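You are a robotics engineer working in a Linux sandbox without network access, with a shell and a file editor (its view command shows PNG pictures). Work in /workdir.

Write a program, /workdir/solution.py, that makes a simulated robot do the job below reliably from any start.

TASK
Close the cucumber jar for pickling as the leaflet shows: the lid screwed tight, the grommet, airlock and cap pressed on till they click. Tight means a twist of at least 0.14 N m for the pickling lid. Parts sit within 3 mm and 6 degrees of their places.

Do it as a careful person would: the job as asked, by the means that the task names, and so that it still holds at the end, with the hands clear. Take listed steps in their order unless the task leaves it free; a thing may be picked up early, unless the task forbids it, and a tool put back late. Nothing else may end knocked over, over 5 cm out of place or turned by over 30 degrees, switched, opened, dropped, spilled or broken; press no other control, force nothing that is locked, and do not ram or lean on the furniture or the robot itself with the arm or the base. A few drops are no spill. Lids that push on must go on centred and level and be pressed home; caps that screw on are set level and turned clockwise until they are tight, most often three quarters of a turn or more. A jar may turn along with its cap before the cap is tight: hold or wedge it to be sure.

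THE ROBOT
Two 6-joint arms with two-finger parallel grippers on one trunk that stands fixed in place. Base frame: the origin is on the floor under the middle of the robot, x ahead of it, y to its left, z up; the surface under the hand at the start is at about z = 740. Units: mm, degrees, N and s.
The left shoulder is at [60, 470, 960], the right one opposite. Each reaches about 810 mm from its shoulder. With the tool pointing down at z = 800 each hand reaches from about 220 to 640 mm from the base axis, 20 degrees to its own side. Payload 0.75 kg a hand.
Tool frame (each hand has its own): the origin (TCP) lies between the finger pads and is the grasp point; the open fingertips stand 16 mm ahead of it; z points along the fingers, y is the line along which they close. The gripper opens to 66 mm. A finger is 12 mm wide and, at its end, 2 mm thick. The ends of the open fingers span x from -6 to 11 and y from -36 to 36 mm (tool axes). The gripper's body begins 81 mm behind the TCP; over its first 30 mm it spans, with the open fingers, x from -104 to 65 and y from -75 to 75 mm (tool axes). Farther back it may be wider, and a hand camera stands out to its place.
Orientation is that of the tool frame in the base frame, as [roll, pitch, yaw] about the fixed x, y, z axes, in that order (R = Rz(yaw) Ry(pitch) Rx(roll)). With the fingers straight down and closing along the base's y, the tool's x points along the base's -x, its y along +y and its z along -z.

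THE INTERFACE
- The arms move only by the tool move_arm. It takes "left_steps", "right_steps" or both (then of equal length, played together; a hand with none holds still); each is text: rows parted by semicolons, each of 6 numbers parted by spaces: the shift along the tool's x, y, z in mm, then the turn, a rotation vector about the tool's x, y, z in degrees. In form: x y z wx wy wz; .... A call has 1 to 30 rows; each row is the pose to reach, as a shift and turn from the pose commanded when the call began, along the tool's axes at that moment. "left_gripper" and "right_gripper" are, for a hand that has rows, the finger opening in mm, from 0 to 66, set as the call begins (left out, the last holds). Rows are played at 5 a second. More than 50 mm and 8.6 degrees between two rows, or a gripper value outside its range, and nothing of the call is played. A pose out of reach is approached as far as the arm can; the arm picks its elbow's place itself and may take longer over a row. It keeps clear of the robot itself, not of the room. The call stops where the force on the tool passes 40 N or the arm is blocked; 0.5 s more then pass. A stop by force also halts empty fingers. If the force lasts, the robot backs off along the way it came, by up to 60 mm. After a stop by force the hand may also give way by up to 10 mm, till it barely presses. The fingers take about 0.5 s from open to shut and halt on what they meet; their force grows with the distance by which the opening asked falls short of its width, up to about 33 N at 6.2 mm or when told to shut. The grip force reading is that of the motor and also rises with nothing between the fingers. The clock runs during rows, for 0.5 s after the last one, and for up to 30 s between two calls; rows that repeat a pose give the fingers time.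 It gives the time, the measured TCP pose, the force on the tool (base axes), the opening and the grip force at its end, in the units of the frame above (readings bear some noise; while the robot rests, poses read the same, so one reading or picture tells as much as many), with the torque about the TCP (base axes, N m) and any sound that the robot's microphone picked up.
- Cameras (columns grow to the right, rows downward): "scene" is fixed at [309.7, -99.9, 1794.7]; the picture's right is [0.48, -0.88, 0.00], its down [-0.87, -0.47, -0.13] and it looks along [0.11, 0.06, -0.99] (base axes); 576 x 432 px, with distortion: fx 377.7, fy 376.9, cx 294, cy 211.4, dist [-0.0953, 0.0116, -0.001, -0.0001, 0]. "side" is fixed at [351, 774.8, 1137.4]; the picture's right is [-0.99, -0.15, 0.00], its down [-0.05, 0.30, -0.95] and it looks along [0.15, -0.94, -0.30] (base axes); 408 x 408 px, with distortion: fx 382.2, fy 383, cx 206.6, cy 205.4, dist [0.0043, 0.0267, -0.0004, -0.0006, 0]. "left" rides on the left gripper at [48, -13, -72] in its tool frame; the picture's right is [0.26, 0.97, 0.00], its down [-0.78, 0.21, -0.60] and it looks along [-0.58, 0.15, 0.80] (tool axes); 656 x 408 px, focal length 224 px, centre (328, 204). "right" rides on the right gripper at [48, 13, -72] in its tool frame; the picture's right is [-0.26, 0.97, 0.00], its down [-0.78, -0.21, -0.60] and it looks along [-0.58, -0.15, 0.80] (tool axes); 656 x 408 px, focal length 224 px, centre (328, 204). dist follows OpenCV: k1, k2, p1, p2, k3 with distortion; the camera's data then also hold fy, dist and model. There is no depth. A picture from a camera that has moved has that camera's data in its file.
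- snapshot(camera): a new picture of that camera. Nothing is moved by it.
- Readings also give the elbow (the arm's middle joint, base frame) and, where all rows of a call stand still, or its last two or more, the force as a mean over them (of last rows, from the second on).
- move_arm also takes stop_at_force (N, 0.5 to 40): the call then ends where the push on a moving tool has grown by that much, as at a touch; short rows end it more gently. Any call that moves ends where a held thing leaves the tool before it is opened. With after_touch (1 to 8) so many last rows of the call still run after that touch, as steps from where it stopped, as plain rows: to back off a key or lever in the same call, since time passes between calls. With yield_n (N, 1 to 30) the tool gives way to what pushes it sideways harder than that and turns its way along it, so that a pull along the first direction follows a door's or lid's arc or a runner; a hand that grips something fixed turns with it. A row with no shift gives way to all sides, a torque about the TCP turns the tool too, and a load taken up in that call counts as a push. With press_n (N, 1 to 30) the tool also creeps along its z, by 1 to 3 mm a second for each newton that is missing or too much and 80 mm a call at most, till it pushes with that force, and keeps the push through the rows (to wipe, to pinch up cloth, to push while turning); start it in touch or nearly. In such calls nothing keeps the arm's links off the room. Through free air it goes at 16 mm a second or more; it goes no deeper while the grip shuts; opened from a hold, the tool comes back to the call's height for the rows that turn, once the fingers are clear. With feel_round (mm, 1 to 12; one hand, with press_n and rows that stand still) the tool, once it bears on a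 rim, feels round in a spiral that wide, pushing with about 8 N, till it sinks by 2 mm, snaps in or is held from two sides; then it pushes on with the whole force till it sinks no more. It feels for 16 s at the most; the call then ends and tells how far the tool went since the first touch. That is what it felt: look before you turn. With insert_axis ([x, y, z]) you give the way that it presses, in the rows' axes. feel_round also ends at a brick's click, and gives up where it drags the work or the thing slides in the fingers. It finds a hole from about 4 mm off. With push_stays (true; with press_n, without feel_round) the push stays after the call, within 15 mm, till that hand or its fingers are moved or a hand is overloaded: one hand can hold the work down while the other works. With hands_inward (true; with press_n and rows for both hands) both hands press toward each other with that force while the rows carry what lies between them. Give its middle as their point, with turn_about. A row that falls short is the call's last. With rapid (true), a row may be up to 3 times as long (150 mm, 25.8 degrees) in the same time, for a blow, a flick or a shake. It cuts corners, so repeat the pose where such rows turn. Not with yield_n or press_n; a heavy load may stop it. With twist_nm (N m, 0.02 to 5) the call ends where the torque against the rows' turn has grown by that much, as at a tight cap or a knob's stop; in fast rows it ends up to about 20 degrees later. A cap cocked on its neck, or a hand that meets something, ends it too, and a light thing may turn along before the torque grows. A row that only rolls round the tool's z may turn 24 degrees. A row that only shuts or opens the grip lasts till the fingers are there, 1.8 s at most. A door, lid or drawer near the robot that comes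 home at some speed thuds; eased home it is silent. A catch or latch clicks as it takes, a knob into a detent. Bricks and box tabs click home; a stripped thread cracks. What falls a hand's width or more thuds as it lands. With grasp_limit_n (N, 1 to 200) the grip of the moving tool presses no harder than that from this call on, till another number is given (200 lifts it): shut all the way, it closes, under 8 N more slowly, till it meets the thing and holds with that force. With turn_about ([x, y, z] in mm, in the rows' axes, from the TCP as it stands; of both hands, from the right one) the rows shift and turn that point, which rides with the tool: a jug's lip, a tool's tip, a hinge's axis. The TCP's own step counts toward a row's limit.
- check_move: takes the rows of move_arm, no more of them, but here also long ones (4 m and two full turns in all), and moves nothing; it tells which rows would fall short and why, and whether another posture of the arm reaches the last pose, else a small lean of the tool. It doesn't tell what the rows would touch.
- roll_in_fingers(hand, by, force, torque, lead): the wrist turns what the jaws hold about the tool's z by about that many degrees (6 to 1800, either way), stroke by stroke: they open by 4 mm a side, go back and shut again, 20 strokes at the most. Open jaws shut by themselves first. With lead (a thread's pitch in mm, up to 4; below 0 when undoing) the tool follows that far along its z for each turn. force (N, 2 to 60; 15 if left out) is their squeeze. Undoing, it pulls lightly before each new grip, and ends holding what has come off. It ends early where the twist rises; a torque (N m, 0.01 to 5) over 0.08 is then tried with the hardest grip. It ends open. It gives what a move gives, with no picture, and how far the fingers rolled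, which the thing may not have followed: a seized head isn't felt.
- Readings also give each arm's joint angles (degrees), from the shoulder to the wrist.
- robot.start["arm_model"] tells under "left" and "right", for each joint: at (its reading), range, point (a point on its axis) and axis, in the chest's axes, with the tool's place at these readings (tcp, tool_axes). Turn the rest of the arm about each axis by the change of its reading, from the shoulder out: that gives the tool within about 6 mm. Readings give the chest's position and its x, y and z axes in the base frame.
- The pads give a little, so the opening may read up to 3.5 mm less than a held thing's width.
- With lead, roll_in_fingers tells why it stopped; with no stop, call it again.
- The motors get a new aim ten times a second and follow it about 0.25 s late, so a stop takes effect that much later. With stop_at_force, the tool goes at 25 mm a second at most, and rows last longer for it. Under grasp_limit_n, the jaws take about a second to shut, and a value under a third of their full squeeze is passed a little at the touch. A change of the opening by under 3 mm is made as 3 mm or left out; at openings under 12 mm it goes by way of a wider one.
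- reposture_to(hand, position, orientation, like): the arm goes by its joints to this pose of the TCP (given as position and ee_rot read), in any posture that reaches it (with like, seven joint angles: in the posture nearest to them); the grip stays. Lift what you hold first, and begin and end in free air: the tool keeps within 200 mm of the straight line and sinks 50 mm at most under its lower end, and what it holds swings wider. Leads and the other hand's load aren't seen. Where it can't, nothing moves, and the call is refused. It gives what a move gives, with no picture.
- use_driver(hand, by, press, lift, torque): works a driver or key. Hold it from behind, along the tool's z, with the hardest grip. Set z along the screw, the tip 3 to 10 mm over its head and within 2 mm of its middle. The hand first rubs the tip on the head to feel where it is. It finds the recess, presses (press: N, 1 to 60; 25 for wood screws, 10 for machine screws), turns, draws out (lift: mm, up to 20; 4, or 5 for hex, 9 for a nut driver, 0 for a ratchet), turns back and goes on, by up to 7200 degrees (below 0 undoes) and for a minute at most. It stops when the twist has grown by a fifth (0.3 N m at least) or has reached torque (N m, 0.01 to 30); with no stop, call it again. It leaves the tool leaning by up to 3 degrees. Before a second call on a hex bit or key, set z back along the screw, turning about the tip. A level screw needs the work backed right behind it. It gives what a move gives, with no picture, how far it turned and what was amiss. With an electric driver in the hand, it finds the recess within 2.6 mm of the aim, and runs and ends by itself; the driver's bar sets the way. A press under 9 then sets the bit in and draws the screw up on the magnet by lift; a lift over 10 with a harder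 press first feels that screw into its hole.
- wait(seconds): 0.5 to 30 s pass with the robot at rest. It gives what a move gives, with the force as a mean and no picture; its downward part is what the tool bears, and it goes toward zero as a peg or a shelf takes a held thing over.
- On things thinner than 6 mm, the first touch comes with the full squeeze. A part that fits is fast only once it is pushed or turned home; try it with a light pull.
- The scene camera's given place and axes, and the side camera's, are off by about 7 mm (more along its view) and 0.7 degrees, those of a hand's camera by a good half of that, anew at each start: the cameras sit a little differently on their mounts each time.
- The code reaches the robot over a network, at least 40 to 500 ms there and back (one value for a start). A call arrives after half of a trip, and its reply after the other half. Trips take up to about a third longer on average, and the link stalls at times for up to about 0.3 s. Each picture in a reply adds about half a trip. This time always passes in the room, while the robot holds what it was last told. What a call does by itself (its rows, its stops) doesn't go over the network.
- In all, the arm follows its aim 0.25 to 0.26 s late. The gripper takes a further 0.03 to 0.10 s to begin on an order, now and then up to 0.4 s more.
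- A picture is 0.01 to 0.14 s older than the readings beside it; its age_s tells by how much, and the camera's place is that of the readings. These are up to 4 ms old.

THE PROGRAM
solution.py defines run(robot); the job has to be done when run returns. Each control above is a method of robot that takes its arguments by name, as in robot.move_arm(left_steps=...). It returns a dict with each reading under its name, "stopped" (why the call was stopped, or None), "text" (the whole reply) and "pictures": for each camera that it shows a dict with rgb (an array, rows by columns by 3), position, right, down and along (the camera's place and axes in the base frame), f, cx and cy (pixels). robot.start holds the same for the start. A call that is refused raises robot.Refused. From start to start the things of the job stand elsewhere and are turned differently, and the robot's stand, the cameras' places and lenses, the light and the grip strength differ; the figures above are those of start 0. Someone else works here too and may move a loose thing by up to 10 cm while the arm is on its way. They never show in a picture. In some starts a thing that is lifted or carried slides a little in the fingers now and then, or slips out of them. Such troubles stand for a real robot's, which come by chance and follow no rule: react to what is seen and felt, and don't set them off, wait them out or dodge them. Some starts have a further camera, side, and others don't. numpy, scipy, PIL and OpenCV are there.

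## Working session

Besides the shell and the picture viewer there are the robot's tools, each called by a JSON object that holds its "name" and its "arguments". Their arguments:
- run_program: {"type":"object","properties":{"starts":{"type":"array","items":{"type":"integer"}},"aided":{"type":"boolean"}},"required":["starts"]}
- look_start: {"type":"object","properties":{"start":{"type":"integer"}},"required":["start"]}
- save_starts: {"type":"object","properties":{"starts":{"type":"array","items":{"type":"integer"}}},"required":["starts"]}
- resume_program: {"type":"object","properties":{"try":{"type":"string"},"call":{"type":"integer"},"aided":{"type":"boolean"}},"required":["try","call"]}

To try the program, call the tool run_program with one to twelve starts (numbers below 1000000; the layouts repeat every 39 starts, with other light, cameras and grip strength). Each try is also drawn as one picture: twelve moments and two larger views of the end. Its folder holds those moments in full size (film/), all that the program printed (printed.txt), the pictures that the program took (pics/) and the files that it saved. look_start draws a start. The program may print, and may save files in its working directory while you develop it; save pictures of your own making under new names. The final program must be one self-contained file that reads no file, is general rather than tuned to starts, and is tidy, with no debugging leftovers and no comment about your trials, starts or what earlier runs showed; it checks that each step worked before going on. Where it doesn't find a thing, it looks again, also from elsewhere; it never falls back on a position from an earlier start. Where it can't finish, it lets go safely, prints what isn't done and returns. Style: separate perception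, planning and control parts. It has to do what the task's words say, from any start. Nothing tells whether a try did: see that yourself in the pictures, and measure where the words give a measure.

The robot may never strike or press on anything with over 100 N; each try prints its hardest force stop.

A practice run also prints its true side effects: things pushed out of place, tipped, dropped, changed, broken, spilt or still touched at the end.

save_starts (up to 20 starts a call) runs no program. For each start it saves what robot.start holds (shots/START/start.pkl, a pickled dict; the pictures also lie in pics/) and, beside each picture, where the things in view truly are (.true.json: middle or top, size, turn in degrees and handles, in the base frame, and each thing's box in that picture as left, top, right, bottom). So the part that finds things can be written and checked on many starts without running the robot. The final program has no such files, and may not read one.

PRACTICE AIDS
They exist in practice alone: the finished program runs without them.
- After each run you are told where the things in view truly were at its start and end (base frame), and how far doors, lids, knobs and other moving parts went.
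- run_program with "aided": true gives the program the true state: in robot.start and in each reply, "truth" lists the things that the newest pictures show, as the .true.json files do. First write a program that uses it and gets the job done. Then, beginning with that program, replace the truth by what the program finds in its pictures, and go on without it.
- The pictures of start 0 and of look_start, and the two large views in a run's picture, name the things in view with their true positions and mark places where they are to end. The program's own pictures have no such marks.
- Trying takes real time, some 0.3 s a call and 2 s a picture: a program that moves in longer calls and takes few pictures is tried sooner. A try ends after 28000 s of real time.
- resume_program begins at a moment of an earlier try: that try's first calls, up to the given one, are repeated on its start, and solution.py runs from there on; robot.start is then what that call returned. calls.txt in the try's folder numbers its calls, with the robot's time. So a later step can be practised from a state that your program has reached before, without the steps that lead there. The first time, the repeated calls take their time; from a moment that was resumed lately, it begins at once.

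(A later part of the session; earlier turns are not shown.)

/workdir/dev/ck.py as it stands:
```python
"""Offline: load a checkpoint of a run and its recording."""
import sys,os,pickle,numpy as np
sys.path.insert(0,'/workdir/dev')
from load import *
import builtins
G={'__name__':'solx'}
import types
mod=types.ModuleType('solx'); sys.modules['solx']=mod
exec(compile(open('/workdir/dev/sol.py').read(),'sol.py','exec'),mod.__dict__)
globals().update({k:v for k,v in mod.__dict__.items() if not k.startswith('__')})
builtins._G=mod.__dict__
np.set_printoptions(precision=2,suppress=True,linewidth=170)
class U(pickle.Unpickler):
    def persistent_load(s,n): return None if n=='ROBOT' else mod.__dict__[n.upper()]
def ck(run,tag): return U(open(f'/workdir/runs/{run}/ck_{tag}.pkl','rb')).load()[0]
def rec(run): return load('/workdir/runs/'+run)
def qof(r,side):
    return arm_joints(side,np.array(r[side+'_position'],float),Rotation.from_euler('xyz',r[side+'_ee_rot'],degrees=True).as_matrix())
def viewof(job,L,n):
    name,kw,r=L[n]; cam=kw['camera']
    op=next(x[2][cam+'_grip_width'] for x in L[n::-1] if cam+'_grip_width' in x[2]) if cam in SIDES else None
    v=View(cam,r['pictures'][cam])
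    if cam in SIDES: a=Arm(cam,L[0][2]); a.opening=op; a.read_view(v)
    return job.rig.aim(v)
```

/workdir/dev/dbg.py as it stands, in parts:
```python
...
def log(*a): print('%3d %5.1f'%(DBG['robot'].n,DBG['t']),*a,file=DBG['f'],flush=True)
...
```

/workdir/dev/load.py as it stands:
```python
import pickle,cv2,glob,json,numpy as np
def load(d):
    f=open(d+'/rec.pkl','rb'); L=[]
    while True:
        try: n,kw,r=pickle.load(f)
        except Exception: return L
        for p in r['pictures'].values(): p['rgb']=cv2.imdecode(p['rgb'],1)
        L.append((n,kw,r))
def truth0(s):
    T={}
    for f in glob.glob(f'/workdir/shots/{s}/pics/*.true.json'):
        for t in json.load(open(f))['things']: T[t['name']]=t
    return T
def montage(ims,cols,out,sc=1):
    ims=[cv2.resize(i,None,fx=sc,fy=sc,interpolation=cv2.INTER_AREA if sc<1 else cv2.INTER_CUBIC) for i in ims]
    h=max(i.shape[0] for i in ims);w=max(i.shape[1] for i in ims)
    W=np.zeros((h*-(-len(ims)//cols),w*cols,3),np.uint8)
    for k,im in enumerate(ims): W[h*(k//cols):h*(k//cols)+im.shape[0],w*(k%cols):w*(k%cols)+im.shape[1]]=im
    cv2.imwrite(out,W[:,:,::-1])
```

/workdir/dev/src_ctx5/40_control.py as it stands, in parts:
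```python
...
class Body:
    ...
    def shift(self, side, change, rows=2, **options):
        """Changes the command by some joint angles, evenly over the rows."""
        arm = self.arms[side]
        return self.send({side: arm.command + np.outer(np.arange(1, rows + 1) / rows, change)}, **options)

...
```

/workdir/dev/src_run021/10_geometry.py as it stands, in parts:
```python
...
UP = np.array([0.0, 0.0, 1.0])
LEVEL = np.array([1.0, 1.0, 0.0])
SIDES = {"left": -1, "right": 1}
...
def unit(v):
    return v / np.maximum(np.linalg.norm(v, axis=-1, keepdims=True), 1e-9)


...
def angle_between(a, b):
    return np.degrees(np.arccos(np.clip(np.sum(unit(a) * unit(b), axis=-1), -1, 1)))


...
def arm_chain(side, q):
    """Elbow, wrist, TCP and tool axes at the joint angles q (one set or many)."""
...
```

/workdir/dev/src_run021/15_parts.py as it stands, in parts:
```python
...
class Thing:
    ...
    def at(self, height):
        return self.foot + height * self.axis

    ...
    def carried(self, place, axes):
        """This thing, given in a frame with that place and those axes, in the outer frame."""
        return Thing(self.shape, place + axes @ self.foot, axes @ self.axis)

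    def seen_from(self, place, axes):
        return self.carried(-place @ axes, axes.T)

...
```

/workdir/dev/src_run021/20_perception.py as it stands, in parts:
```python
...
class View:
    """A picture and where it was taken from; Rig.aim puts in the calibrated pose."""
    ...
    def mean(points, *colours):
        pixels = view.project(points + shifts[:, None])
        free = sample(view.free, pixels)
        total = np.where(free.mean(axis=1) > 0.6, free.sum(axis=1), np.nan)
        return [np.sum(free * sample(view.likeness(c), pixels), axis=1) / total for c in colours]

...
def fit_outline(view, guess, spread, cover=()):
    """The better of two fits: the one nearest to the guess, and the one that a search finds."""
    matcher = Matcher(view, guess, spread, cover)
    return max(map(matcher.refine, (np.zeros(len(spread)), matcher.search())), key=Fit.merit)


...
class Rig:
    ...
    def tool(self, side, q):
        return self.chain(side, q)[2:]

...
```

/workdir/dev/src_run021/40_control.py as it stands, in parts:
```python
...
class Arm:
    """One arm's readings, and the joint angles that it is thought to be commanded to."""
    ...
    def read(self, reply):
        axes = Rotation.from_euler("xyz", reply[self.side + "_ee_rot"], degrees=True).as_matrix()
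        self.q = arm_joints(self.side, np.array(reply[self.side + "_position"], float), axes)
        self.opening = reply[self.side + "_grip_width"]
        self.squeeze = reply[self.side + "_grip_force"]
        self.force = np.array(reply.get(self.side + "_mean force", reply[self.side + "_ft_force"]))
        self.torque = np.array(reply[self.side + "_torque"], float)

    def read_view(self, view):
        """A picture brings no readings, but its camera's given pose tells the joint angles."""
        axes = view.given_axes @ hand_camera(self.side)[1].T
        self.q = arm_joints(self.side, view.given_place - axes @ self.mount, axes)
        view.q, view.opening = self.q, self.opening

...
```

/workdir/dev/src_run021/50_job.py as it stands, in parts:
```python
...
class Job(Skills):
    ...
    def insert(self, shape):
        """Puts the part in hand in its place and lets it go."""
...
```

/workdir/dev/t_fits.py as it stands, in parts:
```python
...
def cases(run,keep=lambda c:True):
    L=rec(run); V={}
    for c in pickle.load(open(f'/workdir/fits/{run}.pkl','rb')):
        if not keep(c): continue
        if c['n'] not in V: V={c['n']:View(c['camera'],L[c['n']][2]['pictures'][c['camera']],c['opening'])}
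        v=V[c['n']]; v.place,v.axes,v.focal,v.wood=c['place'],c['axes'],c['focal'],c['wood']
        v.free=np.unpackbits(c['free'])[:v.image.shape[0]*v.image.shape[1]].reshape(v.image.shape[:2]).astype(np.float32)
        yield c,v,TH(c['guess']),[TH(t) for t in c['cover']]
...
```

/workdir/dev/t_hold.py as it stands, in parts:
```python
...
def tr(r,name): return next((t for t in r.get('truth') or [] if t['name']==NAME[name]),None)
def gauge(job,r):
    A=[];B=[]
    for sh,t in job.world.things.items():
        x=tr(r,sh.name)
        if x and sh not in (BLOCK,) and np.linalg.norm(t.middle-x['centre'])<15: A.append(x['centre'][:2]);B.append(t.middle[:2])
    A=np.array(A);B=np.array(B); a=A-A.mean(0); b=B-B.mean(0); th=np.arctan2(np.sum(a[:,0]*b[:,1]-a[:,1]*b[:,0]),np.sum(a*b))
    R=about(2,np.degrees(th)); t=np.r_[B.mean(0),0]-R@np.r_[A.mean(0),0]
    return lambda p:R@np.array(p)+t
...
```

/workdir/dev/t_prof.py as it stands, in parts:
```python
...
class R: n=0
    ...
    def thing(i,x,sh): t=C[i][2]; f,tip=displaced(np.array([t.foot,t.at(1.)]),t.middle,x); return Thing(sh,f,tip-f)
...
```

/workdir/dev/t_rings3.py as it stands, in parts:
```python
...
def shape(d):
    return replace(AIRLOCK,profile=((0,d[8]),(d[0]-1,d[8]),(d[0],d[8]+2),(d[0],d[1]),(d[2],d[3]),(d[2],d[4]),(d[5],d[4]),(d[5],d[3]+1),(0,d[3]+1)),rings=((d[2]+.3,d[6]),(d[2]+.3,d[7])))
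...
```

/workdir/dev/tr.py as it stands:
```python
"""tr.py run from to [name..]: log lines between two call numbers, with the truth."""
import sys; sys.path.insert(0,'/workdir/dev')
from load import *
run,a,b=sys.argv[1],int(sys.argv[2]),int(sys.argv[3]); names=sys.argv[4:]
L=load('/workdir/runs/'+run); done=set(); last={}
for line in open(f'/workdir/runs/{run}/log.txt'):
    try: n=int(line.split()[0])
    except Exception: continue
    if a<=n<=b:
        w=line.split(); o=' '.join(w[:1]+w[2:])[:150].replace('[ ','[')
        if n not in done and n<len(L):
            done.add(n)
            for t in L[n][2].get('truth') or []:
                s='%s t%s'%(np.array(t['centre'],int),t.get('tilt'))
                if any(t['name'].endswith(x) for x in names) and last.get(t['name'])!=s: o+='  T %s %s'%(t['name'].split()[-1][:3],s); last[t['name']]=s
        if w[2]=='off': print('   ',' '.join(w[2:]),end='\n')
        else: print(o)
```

```bash
cd /workdir && python3 dev/tr.py 021_start15 164 260 grommet | grep -v ' off ' | head -60 | cut -c1-185; grep -n 'left the tool' runs/021_start10/log.txt | head -3; python3 dev/tr.py 021_start10 45 90 weight | grep -v ' off \|fit ' | grep -B6 -A3 'left the tool' | cut -c1-185
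```

```text
164 fit p164 lid 0.93/0.97/0.98 d [0.6 -0.6 -0.4] 0.8 deg foot [348.5 -52.8 890.6]  T gro [369  76 748] t0
164 CHECKPOINT grommet call 164
164 PICK grommet left tilt 18 head 295 cost 1.1 [372.3 78.8 748.4]
165 mv r 16 p [306.7 -537.7 1110.8] F [3.7 -0.9 1.2] tz 0.02 g 50.2 0.0
166 mv l 16 p [367.8 76.6 827.5] F [1. 0.4 1.7] tz -0.03 g 37.4 0.1
167 fit p167 grommet 0.95/1.00/1.00 d [-0.2 1.4 0.9] 0.0 deg foot [372.1 80.2 740.9]
167 fit p167 grommet 0.95/1.00/1.00 d [-0.1 -0.8 0.2] 0.0 deg foot [372. 79.4 741.1]
168 mv l 3 p [363.4 79.8 773.7] F [-0.5 0. 2.1] tz 0.05 g 37.4 0.1
169 fit p169 grommet 0.91/1.00/1.00 d [-0.3 0.1 -0.8] 0.0 deg foot [371.8 79.5 740.3]
170 mv l 2 p [365.4 77.6 767. ] F [-0.7 1.5 0.8] tz 0.05 g 37.4 0.1
171 mv l 9 p [366.2 77.1 767.3] F [0.3 -0.1 2. ] tz -0.03 g 20.2 3.8  T gro [370  76 749] t0
171 HELD [0.6 -0. -0.6] [-0.32 0. -0.95]
172 mv l 4 p [366.4 76.7 822.8] F [1.2 -1.1 -2. ] tz -0.01 g 12.6 0.1 {'stopped': 'stopped in row 4 (left hand): the held thing left the tool; the co  T gro [361 158 752] t71
172 TROUBLE the arm did not get there: stopped in row 4 (left hand): the held thing left the tool; the commanded pose is now the measured one
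172 BACK_OFF
173 mv l 3 p [365.8 76.1 823.6] F [0.3 -0.3 0.2] tz 0.01 g 0.0 0.0  T gro [361 163 752] t90
174 mv l 4 p [366.4 76.4 881.5] F [-0.1 0. -2.6] tz -0.07 g 0.0 0.1
174 TROUBLE the grommet has slipped out of the fingers
174 FIND_JAR
175 mv l 9 p [335.3 -44.8 993.8] F [-2.8 7.8 -2.3] tz -0.04 g 65.6 0.1
176 fit p176 lid 0.87/1.00/0.97 d [0.3 1.1 -0.2] 0.0 deg foot [348.8 -51.6 890.4]
176 LOCATE
177 mv l 4 p [338. -66.4 1034.6] F [4. -5.9 1.1] tz -0.03 g 65.6 0.0
178 fit p178 lid 0.92/0.66/0.89 d [-0.2 -0.2 0.7] 0.0 deg foot [348.6 -51.8 891.2]
178 fit p178 grommet 0.33/1.00/0.19 d [2.1 -3.2 -0.6] 2.5 deg foot [350.8 -54.9 918.4] BAD
178 fit p178 grommet 0.46/0.86/0.15 d [-8.8 -1.5 2.4] 10.4 deg foot [340. -53.2 921.4] BAD
178 fit p178 grommet 0.26/1.00/0.16 d [0.9 -4. 2.6] 2.1 deg foot [349.6 -55.6 923.1] BAD
178 fit p178 grommet 0.42/0.86/0.15 d [-8.6 -2.4 0.5] 8.5 deg foot [340.2 -54. 921. ] BAD
178 fit p178 grommet 0.27/1.00/0.14 d [1.3 -1.8 1.5] 2.1 deg foot [350.1 -53.5 928. ] BAD
178 fit p178 grommet 0.34/0.85/0.15 d [-8.9 -0. -0.5] 8.5 deg foot [339.9 -51.7 926. ] BAD
178 SWEEP
179 mv l 11 p [262.6 194.9 1062.7] F [2.1 -3.5 1.1] tz -0.02 g 65.6 0.1
181 mv l 6 p [429.2 191.6 1053.5] F [-6. 3. -1.8] tz 0.06 g 65.6 0.0
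182 PICK grommet left tilt 30 head 35 cost 2.0 [363.7 164.4 750.8]
183 mv l 12 p [365.7 174.3 817.3] F [1.9 0.4 -0.2] tz -0.09 g 37.6 0.2
184 fit p184 grommet 0.54/1.00/0.89 d [-0.4 -0.9 0. ] 5.1 deg foot [360.1 157.3 746.4] BAD
184 TROUBLE the grommet is not where it was
184 BACK_OFF
185 mv l 3 p [365.1 174.7 817.2] F [-1.3 1.5 -0.9] tz 0.06 g 37.6 0.1
186 mv l 4 p [366.4 174.9 876.5] F [-1. 0.3 -2.7] tz 0.02 g 37.6 0.0
186 LOCATE
187 mv l 16 p [392.1 152. 835.7] F [0.2 1.3 -0.6] tz 0.02 g 65.6 0.0
188 fit p188 grommet 0.38/1.00/0.92 d [-0.9 -0.7 -0.2] 2.5 deg foot [359.5 157.5 746.1] BAD
188 SWEEP
189 mv l 8 p [261.7 198.2 1057.6] F [0.8 -0.7 -0.6] tz -0.05 g 65.6 0.0
191 mv l 6 p [427.5 190.9 1052.6] F [-5.4 3.1 -2.5] tz 0.08 g 65.6 0.0
193 mv l 6 p [443.2 296.5 1036.9] F [3.9 -2.9 0.7] tz -0.02 g 65.6 0.0
194 PICK grommet left tilt 12 head 335 cost 1.0 [366. 167.2 748.4]
195 mv l 9 p [363.9 163.3 828. ] F [2.2 -0.8 -0.3] tz -0.02 g 37.6 0.0
196 fit p196 grommet 0.45/1.00/0.85 d [-0. -0. -0.6] 0.0 deg foot [366. 167.1 739.4] BAD
196 TROUBLE the grommet is not where it was
196 BACK_OFF
197 mv l 3 p [363.4 162.4 827.8] F [0.5 -1.2 -0.1] tz -0.02 g 37.6 0.1
198 mv l 4 p [363.6 162.3 886.1] F [0. -0.4 -2. ] tz 0.01 g 37.6 0.0
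198 LOCATE
199 mv l 6 p [392.9 134.6 859.1] F [-3.7 3.3 -0.3] tz 0.03 g 65.6 0.1
200 fit p200 grommet 0.47/1.00/0.79 d [-0.2 0.6 -0.1] 0.0 deg foot [365.9 167.8 739.9] BAD
200 SWEEP
201 mv l 8 p [263.4 198.2 1059.8] F [2.6 -2.4 1.2] tz -0.01 g 65.6 0.0
203 mv l 6 p [426.4 192.2 1052.3] F [-4.5 2.4 -1.5] tz 0.06 g 65.6 0.0
136: 91 119.1   mv r 12 p [451.9 -18.2 961.4] F [-1.6 -2.3 -1.3] tz 0.02 g 0.0 25.3  {'stopped': 'stopped in row 6 (right hand): the held thing left the tool; the commanded pose is now the', 'heard': 'thud'}
137: 91 119.1 TROUBLE the arm did not get there: stopped in row 6 (right hand): the held thing left the tool; the commanded pose is now the measured one
```

```bash
cd /workdir && python3 dev/tr.py 021_start10 80 104 weight | grep -v ' off \|fit ' | cut -c1-200; grep -c . runs/021_start10/calls.txt; sed -n '91,92p' runs/021_start10/calls.txt | cut -c1-400; python3 - <<'E'
import sys; sys.path.insert(0,'/workdir/dev')
from load import *
L=load('/workdir/runs/021_start10'); print(L[91][1]); print(L[91][2]['text'][:700])
L=load('/workdir/runs/021_start15'); print(L[172][1]); print(L[172][2]['text'][:700])
E
grep -h 'PICK grommet' -A9 runs/02[01]_start*/log.txt | grep 'mv . 9 ' | awk '{print $(NF-1),$NF}' | tr '\n' ';'
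```

```text
80 mv r 4 p [570.5 -69.1 977. ] F [-7.8 -5.7 -2. ] tz 0.01 g 25.5 0.1  T wei [349  41 757] t0
81 mv r 3 p [560.6 -76.7 969.5] F [8. 7.2 1.7] tz 0.02 g 65.8 0.0
82 STRAY 0.2 [0.1 0.1]
82 CHECKPOINT weight call 82
82 PICK weight right tilt 24 head 65 cost 1.6 [351.3 39.6 756.8]
83 mv r 10 p [343.9 51.2 840.1] F [0.6 2.3 0.4] tz 0.0 g 37.8 0.0
85 mv r 3 p [343.6 49.2 785.1] F [0.1 1. 1.9] tz -0.05 g 37.8 0.0
87 mv r 2 p [341. 50. 778.3] F [0.5 0.4 1.9] tz -0.02 g 37.8 0.2
88 mv r 4 p [341.3 50.9 778. ] F [-0.3 -1. 4.4] tz 0.0 g 28.3 32.8  T wei [348  42 757] t0
88 HELD [0.1 0. -0.1] [-0.41 0. -0.91]
89 mv r 4 p [342.1 46.5 825.1] F [-0.4 -0.7 -4. ] tz 0.0 g 28.3 32.9  T wei [349  37 804] t1
90 INSERT
91 mv r 12 p [451.9 -18.2 961.4] F [-1.6 -2.3 -1.3] tz 0.02 g 0.0 25.3 {'stopped': 'stopped in row 6 (right hand): the held thing left the tool; the c  T wei [397   3 757] t0
91 TROUBLE the arm did not get there: stopped in row 6 (right hand): the held thing left the tool; the commanded pose is now the measured one
91 BACK_OFF
92 mv r 3 p [451.9 -18.2 961.5] F [-1.6 -2.2 -0.6] tz 0.0 g 0.0 25.9
93 mv r 3 p [451.7 -18.7 1013.1] F [-2.7 -2.3 -2. ] tz 0.04 g 0.0 26.6
93 TROUBLE the weight has slipped out of the fingers
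93 FIND_JAR
94 mv r 5 p [556.9 -80.7 1014. ] F [-6.4 -5. -3.2] tz 0.05 g 65.8 0.0
95 LOCATE
96 mv r 3 p [557.6 -80.3 1016.6] F [-6.9 -4.8 -3.2] tz -0.05 g 65.8 0.0
97 SWEEP
98 mv r 10 p [266.5 -194.7 1061.4] F [2.5 3.2 1.5] tz 0.02 g 65.8 0.0
100 mv r 6 p [428. -189.6 1053.4] F [-7.8 -3.1 -2.8] tz -0.05 g 65.8 0.1
101 PICK weight right tilt 24 head 35 cost 1.8 [399.1 2.3 756.8]
102 mv r 10 p [389. 18. 840.] F [-0.6 -1. 1. ] tz 0.02 g 37.8 0.2
104 mv r 3 p [387.4 16.4 785.2] F [0. 0.2 1.2] tz -0.02 g 37.8 0.2
491
91 119.1 s move_arm
92 120.3 s move_arm
{'right_steps': '-10.601 -0.927 -37.972 -0.046 0.391 -0.060; -18.717 -6.548 -72.495 0.124 0.750 0.240; -27.379 -43.974 -81.405 1.623 0.896 2.842; -33.221 -81.513 -91.979 3.092 1.041 5.404; -36.260 -118.889 -104.178 4.534 1.183 7.928; -36.527 -155.838 -117.957 5.955 1.323 10.417; -34.067 -192.099 -133.261 7.357 1.461 12.871; -28.938 -227.421 -150.029 8.746 1.600 15.294; -21.212 -261.561 -168.192 10.126 1.738 17.687; -10.972 -294.283 -187.674 11.499 1.880 20.051; 1.686 -325.360 -208.389 12.869 2.026 22.390; 1.397 -327.108 -215.773 13.159 1.710 22.679'}
time_s: 119.1
left_position: [301.8, 540.0, 1113.1]
left_ee_rot: [179.6, 0.2, 169.9]
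left_ft_force: [1.4, 0.6, -0.4]
left_torque: [-0.01, 0.01, 0.01]
left_grip_width: 25.5
left_grip_force: 0.0
left_joint angles: [-15.9, -19.7, 0.0, 100.1, -0.3, 99.3, -26.1]
left_elbow: [16.9, 457.9, 1262.1]
right_position: [451.9, -18.2, 961.4]
right_ee_rot: [-177.9, 26.0, -123.8]
right_ft_force: [-1.6, -2.3, -1.3]
right_torque: [0.09, -0.05, 0.02]
right_grip_width: 0.0
right_grip_force: 25.3
right_joint angles: [48.6, 32.8, 0.0, 64.6, 1.5, 56.5, -7.7]
right_elbow: [201.2, -309.8, 1180.0]
right joints allow a turn about the tool's z of: [180.0, -160.0]
chest position: [0.0, 0.1, 960.0]
chest axes: [[1.0, 0.0
{'left_steps': '-9.731 0.995 -16.859 -0.264 -0.637 0.099; -17.717 2.167 -34.511 -0.504 -1.041 0.096; -23.324 3.380 -53.128 -0.623 -1.011 -0.042; -26.660 3.725 -63.866 -0.687 -1.012 -0.084'}
time_s: 273.8
left_position: [366.4, 76.7, 822.8]
left_ee_rot: [178.9, 17.7, 114.7]
left_ft_force: [1.2, -1.1, -2.0]
left_torque: [0.06, 0.05, -0.01]
left_grip_width: 12.6
left_grip_force: 0.1
left_joint angles: [50.8, 29.2, 0.0, 97.5, 5.6, 36.0, -18.4]
left_elbow: [184.9, 315.9, 1193.1]
right_position: [305.6, -538.5, 1110.5]
right_ee_rot: [-179.8, -0.3, -169.6]
right_ft_force: [2.0, -0.5, 0.4]
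right_torque: [0.01, -0.03, 0.03]
right_grip_width: 50.2
right_grip_force: 0.0
right_joint angles: [-15.3, -18.9, 0.0, 99.8, -0.3, 99.2, -25.8]
right_elbow: [21.1, -459.3, 1262.9]
left joints allow a turn about the tool's z of: [150.0, -190.0]
chest position: [-0.1, -0.1, 959.9]
chest axes: [[1.0, 0.
23.2 3.1;23.8 1.5;20.3 4.9;21.3 2.9;23.0 3.2;23.2 3.0;38.0 0.0;23.2 3.0;20.2 3.8;37.6 0.0;37.6 0.0;65.6 0.1;22.3 1.7;
```

```bash
cd /workdir && cat > /tmp/a.py <<'E'
import sys; sys.path.insert(0,'/workdir/dev')
from ck import *
rows=[]
for s in range(8,16):
    L=rec('021_start%d'%s); arms={k:Arm(k,L[0][2]) for k in SIDES}
    for n,(name,kw,r) in enumerate(L):
        if name=='move_arm':
            for a in arms.values(): a.read(r)
        if name=='snapshot' and kw['camera'] in SIDES:
            a=arms[kw['camera']]; q0=a.q; p=r['pictures'][kw['camera']]; v=View(kw['camera'],p); a.read_view(v)
            t0,t1=arm_chain(a.side,q0)[2],arm_chain(a.side,a.q)[2]
            rows.append((s,n,np.linalg.norm(t1-t0),np.abs(a.q-q0).max(),p.get('age_s',-1),a.q[2]))
R=np.array(rows); print(len(R),np.percentile(R[:,2],[50,75,90,95,99]),np.percentile(R[:,3],[50,75,90,95,99]))
print(R[R[:,2]>1.5])
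E
python3 /tmp/a.py; grep -n 'TROUBLE the lid' -B2 runs/021_start10/log.txt | cut -c1-150
```

```text
638 [0.56 0.76 0.99 1.13 1.47] [0.17 0.28 0.5  0.63 0.95]
[[ 10.   268.     1.59   1.08   0.13  26.07]
 [ 11.   164.     2.27   0.94   0.09  39.58]
 [ 11.   382.     1.57   0.27   0.07  39.2 ]
 [ 14.    64.     1.59   0.14   0.03  41.5 ]
 [ 14.   177.     2.     0.91   0.05  35.5 ]
 [ 15.   103.     1.58   0.21   0.09  50.34]]
323-194 248.8   mv r 13 p [570.5 -71.5 953.6] F [-6.  -3.9 -1.2] tz -0.09 g 54.9 0.1  
324-195 248.8     fit p195 lid 0.33/0.91/0.57 d [2.7 0.8 0.3] 0.0 deg foot [576.7 -76.  898.6] BAD
325:195 248.8 TROUBLE the lid is not where it was
--
356-212 273.5   mv r 13 p [569.5 -71.8 955.8] F [-6.7 -4.3 -1.1] tz -0.04 g 54.6 0.1  
357-213 273.5     fit p213 lid 0.40/0.94/0.66 d [0.9 3.3 2.9] 0.0 deg foot [574.9 -73.8 899.5] BAD
358:213 273.5 TROUBLE the lid is not where it was
```

```bash
cd /workdir && cat > /tmp/a.py <<'E'
import sys; sys.path.insert(0,'/workdir/dev')
from ck import *
rows=[]
for s in range(8,16):
    L=rec('021_start%d'%s); arms={k:Arm(k,L[0][2]) for k in SIDES}; prev={}
    for n,(name,kw,r) in enumerate(L):
        if name=='move_arm':
            for a in arms.values(): prev[a.side]=a.q; a.read(r)
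        if name=='snapshot' and kw['camera'] in SIDES and L[n-1][0]=='move_arm' and n>20:
            a=arms[kw['camera']]; q0=a.q; p=r['pictures'][kw['camera']]; v=View(kw['camera'],p); a.read_view(v)
            t0,t1=arm_chain(a.side,q0)[2],arm_chain(a.side,a.q)[2]
            rows.append(np.r_[s,n,SIDES[a.side],t1-t0,a.q-q0,q0-prev[a.side],q0])
R=np.array(rows)
for s in range(8,16):
  for sd in(-1,1):
    m=(R[:,0]==s)&(R[:,2]==sd)
    if m.sum()>5: print(s,sd,m.sum(),'mean',R[m,3:6].mean(0),'sd',R[m,3:6].std(0),'dq sd',R[m,6:12].std(0))
for j in range(6): print(j,np.corrcoef(R[:,6+j],np.sign(R[:,12+j]))[0,1].round(2),np.mean(R[:,6+j]*np.sign(R[:,12+j])).round(3),R[:,6+j].mean().round(3))
print(R[(R[:,0]==10)&((R[:,1]==195)|(R[:,1]==213))])
L=rec('021_start10'); print({k:v for k,v in L[195][2]['pictures']['right'].items() if k!='rgb'}); print(L[195][2]['text'][:300])
E
python3 /tmp/a.py
```

```text
8 -1 9 mean [ 0.41  0.19 -0.23] sd [0.24 0.17 0.19] dq sd [0.03 0.1  0.18 0.04 0.1  0.07]
8 1 57 mean [0.46 0.24 0.07] sd [0.22 0.2  0.24] dq sd [0.03 0.09 0.18 0.05 0.11 0.07]
9 -1 15 mean [-0.51 -0.26  0.07] sd [0.38 0.27 0.37] dq sd [0.04 0.05 0.09 0.16 0.08 0.16]
9 1 47 mean [-0.06 -0.27  0.04] sd [0.17 0.22 0.27] dq sd [0.02 0.05 0.09 0.04 0.09 0.07]
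10 -1 7 mean [-0.24  0.43 -0.03] sd [0.33 0.33 0.33] dq sd [0.02 0.18 0.39 0.04 0.22 0.05]
10 1 84 mean [0.18 0.59 0.38] sd [0.29 0.24 0.38] dq sd [0.03 0.15 0.29 0.07 0.16 0.1 ]
11 -1 47 mean [ 0.19  0.13 -0.01] sd [0.22 0.29 0.38] dq sd [0.03 0.09 0.18 0.09 0.13 0.1 ]
11 1 39 mean [0.45 0.33 0.09] sd [0.25 0.35 0.44] dq sd [0.04 0.12 0.24 0.13 0.17 0.17]
12 -1 13 mean [ 0.16  0.44 -0.24] sd [0.3  0.2  0.29] dq sd [0.03 0.08 0.17 0.06 0.1  0.07]
12 1 51 mean [ 0.24 -0.   -0.07] sd [0.23 0.3  0.32] dq sd [0.03 0.07 0.15 0.04 0.1  0.07]
13 1 57 mean [0.04 0.07 0.18] sd [0.28 0.24 0.26] dq sd [0.04 0.08 0.16 0.04 0.11 0.08]
14 -1 26 mean [ 0.03 -0.43  0.26] sd [0.21 0.3  0.38] dq sd [0.03 0.15 0.28 0.03 0.17 0.06]
14 1 39 mean [-0.06 -0.07 -0.16] sd [0.25 0.21 0.45] dq sd [0.02 0.15 0.3  0.07 0.19 0.07]
15 -1 51 mean [-0.23  0.23 -0.14] sd [0.36 0.43 0.29] dq sd [0.07 0.15 0.29 0.11 0.18 0.17]
0 -0.05 -0.002 -0.002
1 0.09 0.015 0.026
2 0.15 0.05 -0.055
3 0.13 0.011 -0.002
4 0.24 0.045 0.003
5 0.09 0.01 -0.007
[[  10.    195.      1.      0.01    1.      0.15    0.07    0.39   -0.77   -0.01    0.31    0.17  -13.28    7.77  -18.63   45.02   14.74 -101.89   31.47   55.84
    24.83   21.94   79.49  -52.9 ]
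 [  10.    213.      1.     -0.17    0.83    0.13    0.08    0.24   -0.48   -0.04    0.2     0.14  -13.27    7.4   -17.83   44.98   14.68 -101.75   31.47   55.18
    25.72   22.03   79.21  -53.  ]]
{'position': array([ 547.4, -146.6,  992.5]), 'right': array([-0.94,  0.33,  0.09]), 'down': array([0.21, 0.36, 0.91]), 'along': array([ 0.27,  0.87, -0.41]), 'f': 223.9, 'cx': 328.0, 'cy': 204.0, 'age_s': 0.121}
taken
```

```bash
cd /workdir && ls fits; (python3 dev/replay.py dev/sol_021.py 021_start{8,9,10,11} > /tmp/r1.txt 2>&1 &) ; time python3 dev/replay.py dev/sol_021.py 021_start{12,13,14,15}; sleep 20; cat /tmp/r1.txt
```

```text
020_start0.pkl
020_start1.pkl
020_start2.pkl
020_start3.pkl
020_start4.pkl
020_start5.pkl
020_start6.pkl
020_start7.pkl
press: the press is not between the fingers
press: in place
weight: in place
lid: in place
grommet: in place
airlock: in place
float: in place
cap: in place
021_start12 348 349 240
press: in place
weight: in place
lid: in place
grommet: in place
airlock: in place
float: in place
cap: in place
021_start13 338 339 238
press: in place
weight: in place
lid: in place
grommet: the grommet is not where it was
grommet: in place
airlock: in place
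float: the float does not show in its place
float: in place
cap: in place
021_start14 347 348 241
press: in place
weight: in place
lid: in place
grommet: the arm did not get there: stopped in row 4 (left hand): the held thing left the tool; the commanded pose is now the measured one
grommet: the grommet is not where it was
grommet: the grommet is not where it was
grommet: the grommet is not where it was
grommet: the grommet is not where it was
grommet: the grommet is not where it was
Stopped: the grommet is not in place after 6 attempts. Not done: grommet, airlock, float, cap.
021_start15 239 240 214
real	1m43.736s
user	1m41.883s
sys	0m0.566s
```

```bash
cd /workdir && sleep 15; cat /tmp/r1.txt | grep -v 'in place'; sed -i "s/c\['camera'\]\],c\['opening'\])}/c['camera']])}/" dev/t_fits.py; cat > dev/t_entry.py <<'E'
"""Entry looks: true error of the believed level offset, against what fits of the held part with other priors would correct."""
import sys,re; sys.path.insert(0,'/workdir/dev')
from t_fits import *
from t_hold import tr
num=lambda s:np.array(re.findall(r'-?\d+\.?\d*',s),float)
res={}
for run in sys.argv[1:]:
    L=rec(run); lines=[l for l in open(f'/workdir/runs/{run}/log.txt').read().split('\n') if l.split() and l.split()[0].isdigit()]; done=set()
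    for c,v,g,cov in cases(run,lambda c:'watch_load' in c['by'] and 'insert' in c['by']):
        n=c['n']; part=g.shape.name
        if part in done: continue
        done.add(part); errs=[]; shift=np.zeros(3); lid=None
        for l in lines:
            w=l.split(); m=int(w[0])
            if m==n and w[2]=='SLID': errs=None; break
            if m==n and w[2]=='fit' and w[4]=='lid' and part!='lid': lid=num(l.split('foot')[1])
            if m==n and w[2]=='fit' and w[4]=='airlock' and part!='airlock' and lid is not None and 'BAD' not in l: shift=num(l.split('foot')[1])-lid
            if m>n and w[2] in('LOWERED','TROUBLE'): break
            if m>n and w[2]=='off':
                t,j=tr(L[m][2],part),tr(L[m][2],'jar'); o=num(l.split('off')[1])
                if t and j and (o[2]>{'grommet':6,'airlock':12}.get(part,0) or not errs): errs.append(np.array(t['centre'][:2])-j['centre'][:2]-o[:2]-shift[:2])
        if not errs: continue
        e=np.mean(errs,0); u=unit((g.middle-v.place)*LEVEL)[:2]; B=np.array([u,[-u[1],u[0]]])
        axes=c['spread'][:3,:3]; axes=unit(axes).T; out=[]
        for x,y,z,a in ((.4,.3,.4,.6),(.8,.3,.3,.6),(.8,.5,.5,1),(1.2,.5,.2,.5)):
            f=fit_outline(v,g,np.diag([x,y,z,.5,a,.5])@block_diag(axes.T,axes.T)); out.append(np.r_[B@(e-(f.thing.middle-g.middle)[:2]),f.support])
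        res.setdefault(part,[]).append(np.r_[B@e,np.concatenate(out)]); 
for part,R in res.items():
    R=np.array(R); print(part); print(R.round(1) if part in('grommet','airlock','float') else ''); print('rms',np.sqrt((R**2).mean(0)).round(2))
E
python3 dev/t_entry.py 021_start{8,9,10,11,12,13,14}
```

```text
021_start8 363 364 241
grommet: the hand has met something: stopped in row 2 (right hand): the held thing left the tool; the commanded pose is now the measured one
021_start9 344 345 245
weight: the arm did not get there: stopped in row 6 (right hand): the held thing left the tool; the commanded pose is now the measured one
lid: the lid is not where it was
lid: the lid is not where it was
grommet: the grommet is held in a way that does not reach the jar
grommet: a pose is out of reach
float: the float is not where it was
021_start10 491 492 306
grommet: the hand has met something: stopped in row 2 (right hand): the held thing left the tool; the commanded pose is now the measured one
grommet: the grommet does not go in
grommet: a pose is out of reach
021_start11 451 452 319
press

rms [0.99 1.03 1.12 0.97 0.88 1.14 0.96 0.89 1.13 0.96 0.88 1.15 0.96 0.88]
weight

rms [0.68 0.85 0.63 0.85 0.9  0.63 0.85 0.9  0.64 0.86 0.91 0.62 0.85 0.9 ]
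lid

rms [0.99 0.46 0.65 0.55 0.8  0.61 0.55 0.8  0.63 0.55 0.82 0.61 0.55 0.79]
grommet
[[-1.2 -0.6 -0.1  0.   0.8 -0.  -0.   0.9 -0.1  0.   0.9  0.  -0.1  0.8]
 [ 1.7  0.6  0.5 -0.2  0.9  0.3 -0.2  0.8  0.3 -0.2  0.9  0.3 -0.2  0.8]
 [-3.3 -0.2 -2.5 -0.2  0.8 -2.6 -0.2  0.8 -2.3 -0.2  0.8 -2.8 -0.3  0.8]
 [-2.3 -0.7 -2.1 -0.7  0.8 -2.1 -0.7  0.8 -2.  -0.7  0.8 -2.1 -0.7  0.7]
 [-1.4 -0.3 -1.  -0.3  0.8 -1.1 -0.3  0.8 -0.8 -0.3  0.8 -1.2 -0.3  0.8]
 [-2.2 -0.5 -1.9 -0.3  0.7 -2.  -0.3  0.7 -1.7 -0.3  0.8 -2.2 -0.3  0.7]]
rms [2.12 0.51 1.59 0.35 0.81 1.64 0.35 0.81 1.46 0.35 0.82 1.75 0.36 0.78]
airlock
[[-0.7  0.3 -0.6  0.1  0.9 -0.6  0.1  0.9 -0.1  0.3  0.9 -0.6  0.1  0.9]
 [-0.9 -0.4 -0.5 -0.1  0.9 -0.3 -0.6  1.  -0.3 -0.6  1.  -0.2 -0.6  0.9]
 [-1.3  1.4 -0.1  0.9  0.9 -0.5  1.   0.9 -0.3  0.9  0.9 -1.2  1.3  0.9]
 [ 0.  -0.5  0.8 -0.6  1.   0.3 -0.5  0.9  0.7 -0.5  1.   0.5 -0.5  1. ]
 [ 0.   0.6  0.7  0.5  0.9  0.5  0.5  0.8  0.5  0.6  0.9  0.2  0.6  0.8]
 [-0.4  0.3  0.4 -0.4  0.9  0.2 -0.5  0.9  0.2 -0.1  0.9  0.  -0.8  0.9]
 [-0.2 -1.6 -0.2 -1.3  0.9  0.1 -1.3  0.9 -0.3 -1.3  0.9  0.1 -1.2  0.9]]
rms [0.69 0.87 0.53 0.69 0.91 0.39 0.75 0.9  0.39 0.72 0.91 0.54 0.82 0.89]
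float
[[ 0.5 -1.1  1.  -0.8  1.   1.1 -0.8  1.   1.  -0.8  1.   1.1 -0.8  1. ]
 [ 0.   0.4 -1.   0.3  1.  -1.1  0.3  1.  -1.   0.3  1.  -1.2  0.3  1. ]
 [-0.3  1.2 -0.8  1.   1.  -0.7  1.   1.  -0.8  1.   1.  -0.6  1.   1. ]
 [-0.3  0.2 -0.5  0.   1.  -0.6  0.   1.  -0.5  0.   1.  -0.6  0.   1. ]
 [-0.4  0.3 -0.9  0.4  1.  -0.8  0.4  1.  -1.   0.4  1.  -0.7  0.4  1. ]
 [-0.7 -0.4 -0.5 -0.5  1.  -0.6 -0.5  1.  -0.5 -0.5  1.  -0.6 -0.5  1. ]]
rms [0.44 0.73 0.8  0.59 0.98 0.84 0.59 0.98 0.85 0.59 0.98 0.84 0.59 0.97]
cap

rms [0.6  0.74 0.62 0.67 0.97 0.58 0.67 0.96 0.63 0.67 0.98 0.57 0.68 0.95]
```

```bash
cd /workdir && cat > /tmp/a.py <<'E'
import sys,re; sys.path.insert(0,'/workdir/dev')
from t_fits import *
from t_hold import tr,gauge
for s in range(8,15):
    run='021_start%d'%s; L=rec(run); job=ck(run,'airlock'); g0=gauge(ck(run,'press'),L[17][2] if L[17][2].get('truth') else L[16][2])
    lines=[l.split() for l in open(f'/workdir/runs/{run}/log.txt') if l.split() and l.split()[0].isdigit()]
    pk=[w for w in lines if w[2:4]==['PICK','grommet']]; h=[int(w[0]) for w in lines if w[2]=='HELD' and int(w[0])>int(pk[0][0])][0]
    pk=[w for w in pk if int(w[0])<h][-1]; side=pk[4]
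    cs=[(c,v,g) for c,v,g,cov in cases(run,lambda c:'watch_load' in c['by'] and c['guess'][0]=='grommet')]
    c,v,g=cs[0]; tool=lambda n:job.rig.tool(side,qof(next(x[2] for x in L[n::-1] if side+'_position' in x[2]),side))
    held=g.seen_from(*tool(c['n'])); ne=[c['n'] for c,_,_ in cs if 'insert' in c['by']][0]
    print(s,side,pk[5:9],'held',held.at(13.5).round(1))
    for n in range(h-1,ne+3):
        t=tr(L[n][2],'grommet')
        if t and L[n][0]=='move_arm':
            tcp,ax=tool(n); m=held.carried(tcp,ax); e=g0(t['centre'])-m.middle; hx=unit(ax[:,0]*LEVEL)
            print('   ',n,'x,y,up %s'%np.array([e@hx,e@np.cross(UP,hx),e[2]]).round(1),'tilt',t['tilt'],'bel %.0f'%angle_between(m.axis,UP),'g',L[n][2][side+'_grip_width'],L[n][2][side+'_grip_force'],end=';\n')
E
python3 /tmp/a.py
```

```text
8 right ['tilt', '-18', 'head', '45'] held [-0.4 -0.2 14. ]
    207 x,y,up [ 2.5 -0.1 -0.1] tilt 0 bel 0 g 37.8 0.1;
    208 x,y,up [1.5 0.1 1.1] tilt 0 bel 0 g 22.3 1.7;
    209 x,y,up [ 1.6 -0.  -0.1] tilt 1 bel 1 g 22.3 1.9;
    211 x,y,up [-0.   1.1 -1.8] tilt 12 bel 13 g 22.3 1.5;
    213 x,y,up [ 0.3  0.3 -0.5] tilt 1 bel 1 g 22.3 1.7;
    214 x,y,up [-0.2  0.3 -0.3] tilt 0 bel 0 g 23.2 4.7;
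    216 x,y,up [ 0.3 -0.2 -1. ] tilt 1 bel 1 g 23.8 4.9;
    217 x,y,up [ 0.5  0.4 -0.4] tilt 1 bel 1 g 23.8 4.6;
9 right ['tilt', '6', 'head', '50'] held [ 6.3  0.  15.7]
    169 x,y,up [-2.9 -0.9  0.1] tilt 0 bel 1 g 37.8 0.1;
    170 x,y,up [-1.7 -0.6 -1. ] tilt 0 bel 1 g 23.1 3.0;
    171 x,y,up [-1.3 -1.1 -0. ] tilt 2 bel 0 g 23.1 2.4;
    173 x,y,up [-1.2 -1.5 -0.4] tilt 2 bel 0 g 23.1 2.7;
    175 x,y,up [-1.1 -1.1 -0.8] tilt 2 bel 0 g 23.1 2.1;
    176 x,y,up [-1.6 -1.5 -0.6] tilt 2 bel 0 g 25.2 4.4;
    178 x,y,up [-0.6 -1.2 -0.5] tilt 2 bel 0 g 25.2 4.8;
    179 x,y,up [-1.4 -0.4 -1.3] tilt 1 bel 1 g 25.2 5.1;
10 right ['tilt', '24', 'head', '75'] held [ 3.3  0.1 12.9]
    287 x,y,up [-1.2  3.7 -1.9] tilt 0 bel 1 g 37.4 0.2;
    288 x,y,up [ 0.2  1.5 -1.9] tilt 0 bel 0 g 23.4 2.0;
    289 x,y,up [-1.3  0.7 -0.3] tilt 0 bel 1 g 23.4 2.2;
    291 x,y,up [-1.4  1.1 -0.9] tilt 0 bel 1 g 23.4 1.8;
    292 x,y,up [-0.9  1.2 -0.4] tilt 0 bel 2 g 23.4 1.6;
    293 x,y,up [ 2.2 -0.7 -2.3] tilt 25 bel 26 g 23.4 1.5;
    294 x,y,up [ 1.3 -1.  -2.1] tilt 25 bel 26 g 23.4 1.5;
    296 x,y,up [ 1.8 -1.2 -1.8] tilt 25 bel 26 g 23.4 1.5;
    297 x,y,up [-1.9  1.1 -2. ] tilt 3 bel 5 g 20.6 4.8;
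    298 x,y,up [-2.3  1.6 -2.5] tilt 4 bel 6 g 20.6 4.3;
    299 x,y,up [-2.1  1.5 -2.6] tilt 4 bel 6 g 20.6 4.8;
    300 x,y,up [-2.7  1.6 -2.2] tilt 4 bel 6 g 20.6 4.6;
    301 x,y,up [-2.3  1.7 -1.9] tilt 5 bel 5 g 20.6 4.5;
    302 x,y,up [-3.2  1.5  0.2] tilt 0 bel 5 g 21.0 4.0;
    303 x,y,up [-2.4  1.7  1.4] tilt 0 bel 5 g 20.6 3.9;
    304 x,y,up [-2.9  0.9  2.4] tilt 0 bel 5 g 20.6 4.6;
    305 x,y,up [-3.1  1.8  1.2] tilt 0 bel 5 g 37.8 0.1;
    306 x,y,up [ -4.9  -1.6 -55. ] tilt 0 bel 6 g 37.8 0.1;
    307 x,y,up [ -2.4  -1.8 -51. ] tilt 0 bel 2 g 37.8 0.1;
    309 x,y,up [ -1.6  -0.1 -15.6] tilt 0 bel 1 g 37.8 0.1;
    311 x,y,up [-3.5  1.8 -4.3] tilt 0 bel 1 g 37.8 0.1;
    312 x,y,up [-4.8  1.  -2.2] tilt 0 bel 1 g 21.3 2.9;
    313 x,y,up [-5.7  1.4 -0.9] tilt 1 bel 1 g 21.0 1.9;
    315 x,y,up [-4.1  0.2  0.4] tilt 2 bel 1 g 21.0 2.7;
    317 x,y,up [-3.9 -0.1 -0.3] tilt 1 bel 1 g 21.0 2.5;
    318 x,y,up [-4.3 -0.1 -0.1] tilt 0 bel 2 g 23.4 5.4;
    320 x,y,up [-3.6  0.1  0.2] tilt 1 bel 3 g 23.8 4.0;
    321 x,y,up [-4.4  0.3 -0.3] tilt 1 bel 3 g 23.8 3.9;
11 right ['tilt', '36', 'head', '125'] held [ 1.  -0.5 15.8]
    159 x,y,up [ 0.2 -0.5 -1. ] tilt 0 bel 0 g 38.1 0.1;
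    160 x,y,up [-0.   0.6  0.3] tilt 0 bel 0 g 23.4 3.3;
    161 x,y,up [-0.7  0.2  0.2] tilt 1 bel 1 g 23.1 3.0;
    163 x,y,up [-1.1 -0.1 -0.4] tilt 3 bel 3 g 23.1 2.9;
    165 x,y,up [-1.1  0.  -0.9] tilt 2 bel 2 g 23.1 2.3;
    166 x,y,up [-1.5  0.5 -0.2] tilt 3 bel 3 g 25.5 4.7;
    168 x,y,up [-1.3  0.5 -0.2] tilt 3 bel 2 g 25.5 3.7;
    169 x,y,up [-1.1  0.4  1.7] tilt 15 bel 2 g 25.8 4.4;
12 right ['tilt', '6', 'head', '30'] held [ 2.1  0.1 13.2]
    199 x,y,up [ 0.   0.2 -1.5] tilt 0 bel 1 g 38.1 0.1;
    200 x,y,up [ 0.2 -0.7 -0.8] tilt 0 bel 1 g 23.0 3.2;
    201 x,y,up [ 0.5 -0.8  0.4] tilt 1 bel 1 g 23.0 2.9;
    203 x,y,up [ 0.4 -0.6  0.5] tilt 10 bel 9 g 23.0 2.9;
    205 x,y,up [ 0.5 -0.3  0.2] tilt 2 bel 3 g 23.0 3.3;
    206 x,y,up [ 0.8 -0.7 -0.4] tilt 2 bel 3 g 23.0 3.3;
    208 x,y,up [-0.2 -0.9  0.1] tilt 2 bel 4 g 25.6 5.0;
    209 x,y,up [ 0.6 -0.7 -0.5] tilt 2 bel 3 g 25.6 5.1;
13 right ['tilt', '6', 'head', '30'] held [ 2.3  0.3 13. ]
    185 x,y,up [ 1.   0.2 -2.8] tilt 0 bel 1 g 38.0 0.0;
    186 x,y,up [-0.4 -0.6 -1.2] tilt 0 bel 1 g 23.2 3.0;
    187 x,y,up [-0.2 -0.6 -1.3] tilt 1 bel 1 g 23.2 2.9;
    189 x,y,up [-1.7 -0.2 -1.4] tilt 9 bel 9 g 23.2 2.7;
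    191 x,y,up [-0.9  0.2 -1.7] tilt 9 bel 9 g 23.2 2.8;
    192 x,y,up [-0.9  0.4 -1.9] tilt 9 bel 9 g 24.0 5.0;
    194 x,y,up [-1.1 -0.1 -2. ] tilt 9 bel 10 g 25.2 4.5;
    195 x,y,up [-0.7  0.4 -1.8] tilt 9 bel 10 g 25.2 4.6;
14 right ['tilt', '6', 'head', '35'] held [ 1.3 -0.  13. ]
    169 x,y,up [-0.6  0.3 -1.9] tilt 0 bel 0 g 38.0 0.0;
    170 x,y,up [-2.1 -0.3 -0.4] tilt 0 bel 0 g 23.2 3.0;
    171 x,y,up [-2.1 -0.3  0.2] tilt 1 bel 0 g 23.2 2.6;
    173 x,y,up [-1.8  0.   1. ] tilt 9 bel 8 g 23.2 2.8;
    175 x,y,up [-1.5  0.1  1.3] tilt 3 bel 4 g 23.2 2.7;
    176 x,y,up [-1.8  0.1  0.9] tilt 4 bel 5 g 24.0 6.1;
    178 x,y,up [-1.3  0.6  1. ] tilt 4 bel 5 g 25.6 4.1;
    179 x,y,up [-1.   0.1  1.1] tilt 4 bel 5 g 25.6 4.6;
```

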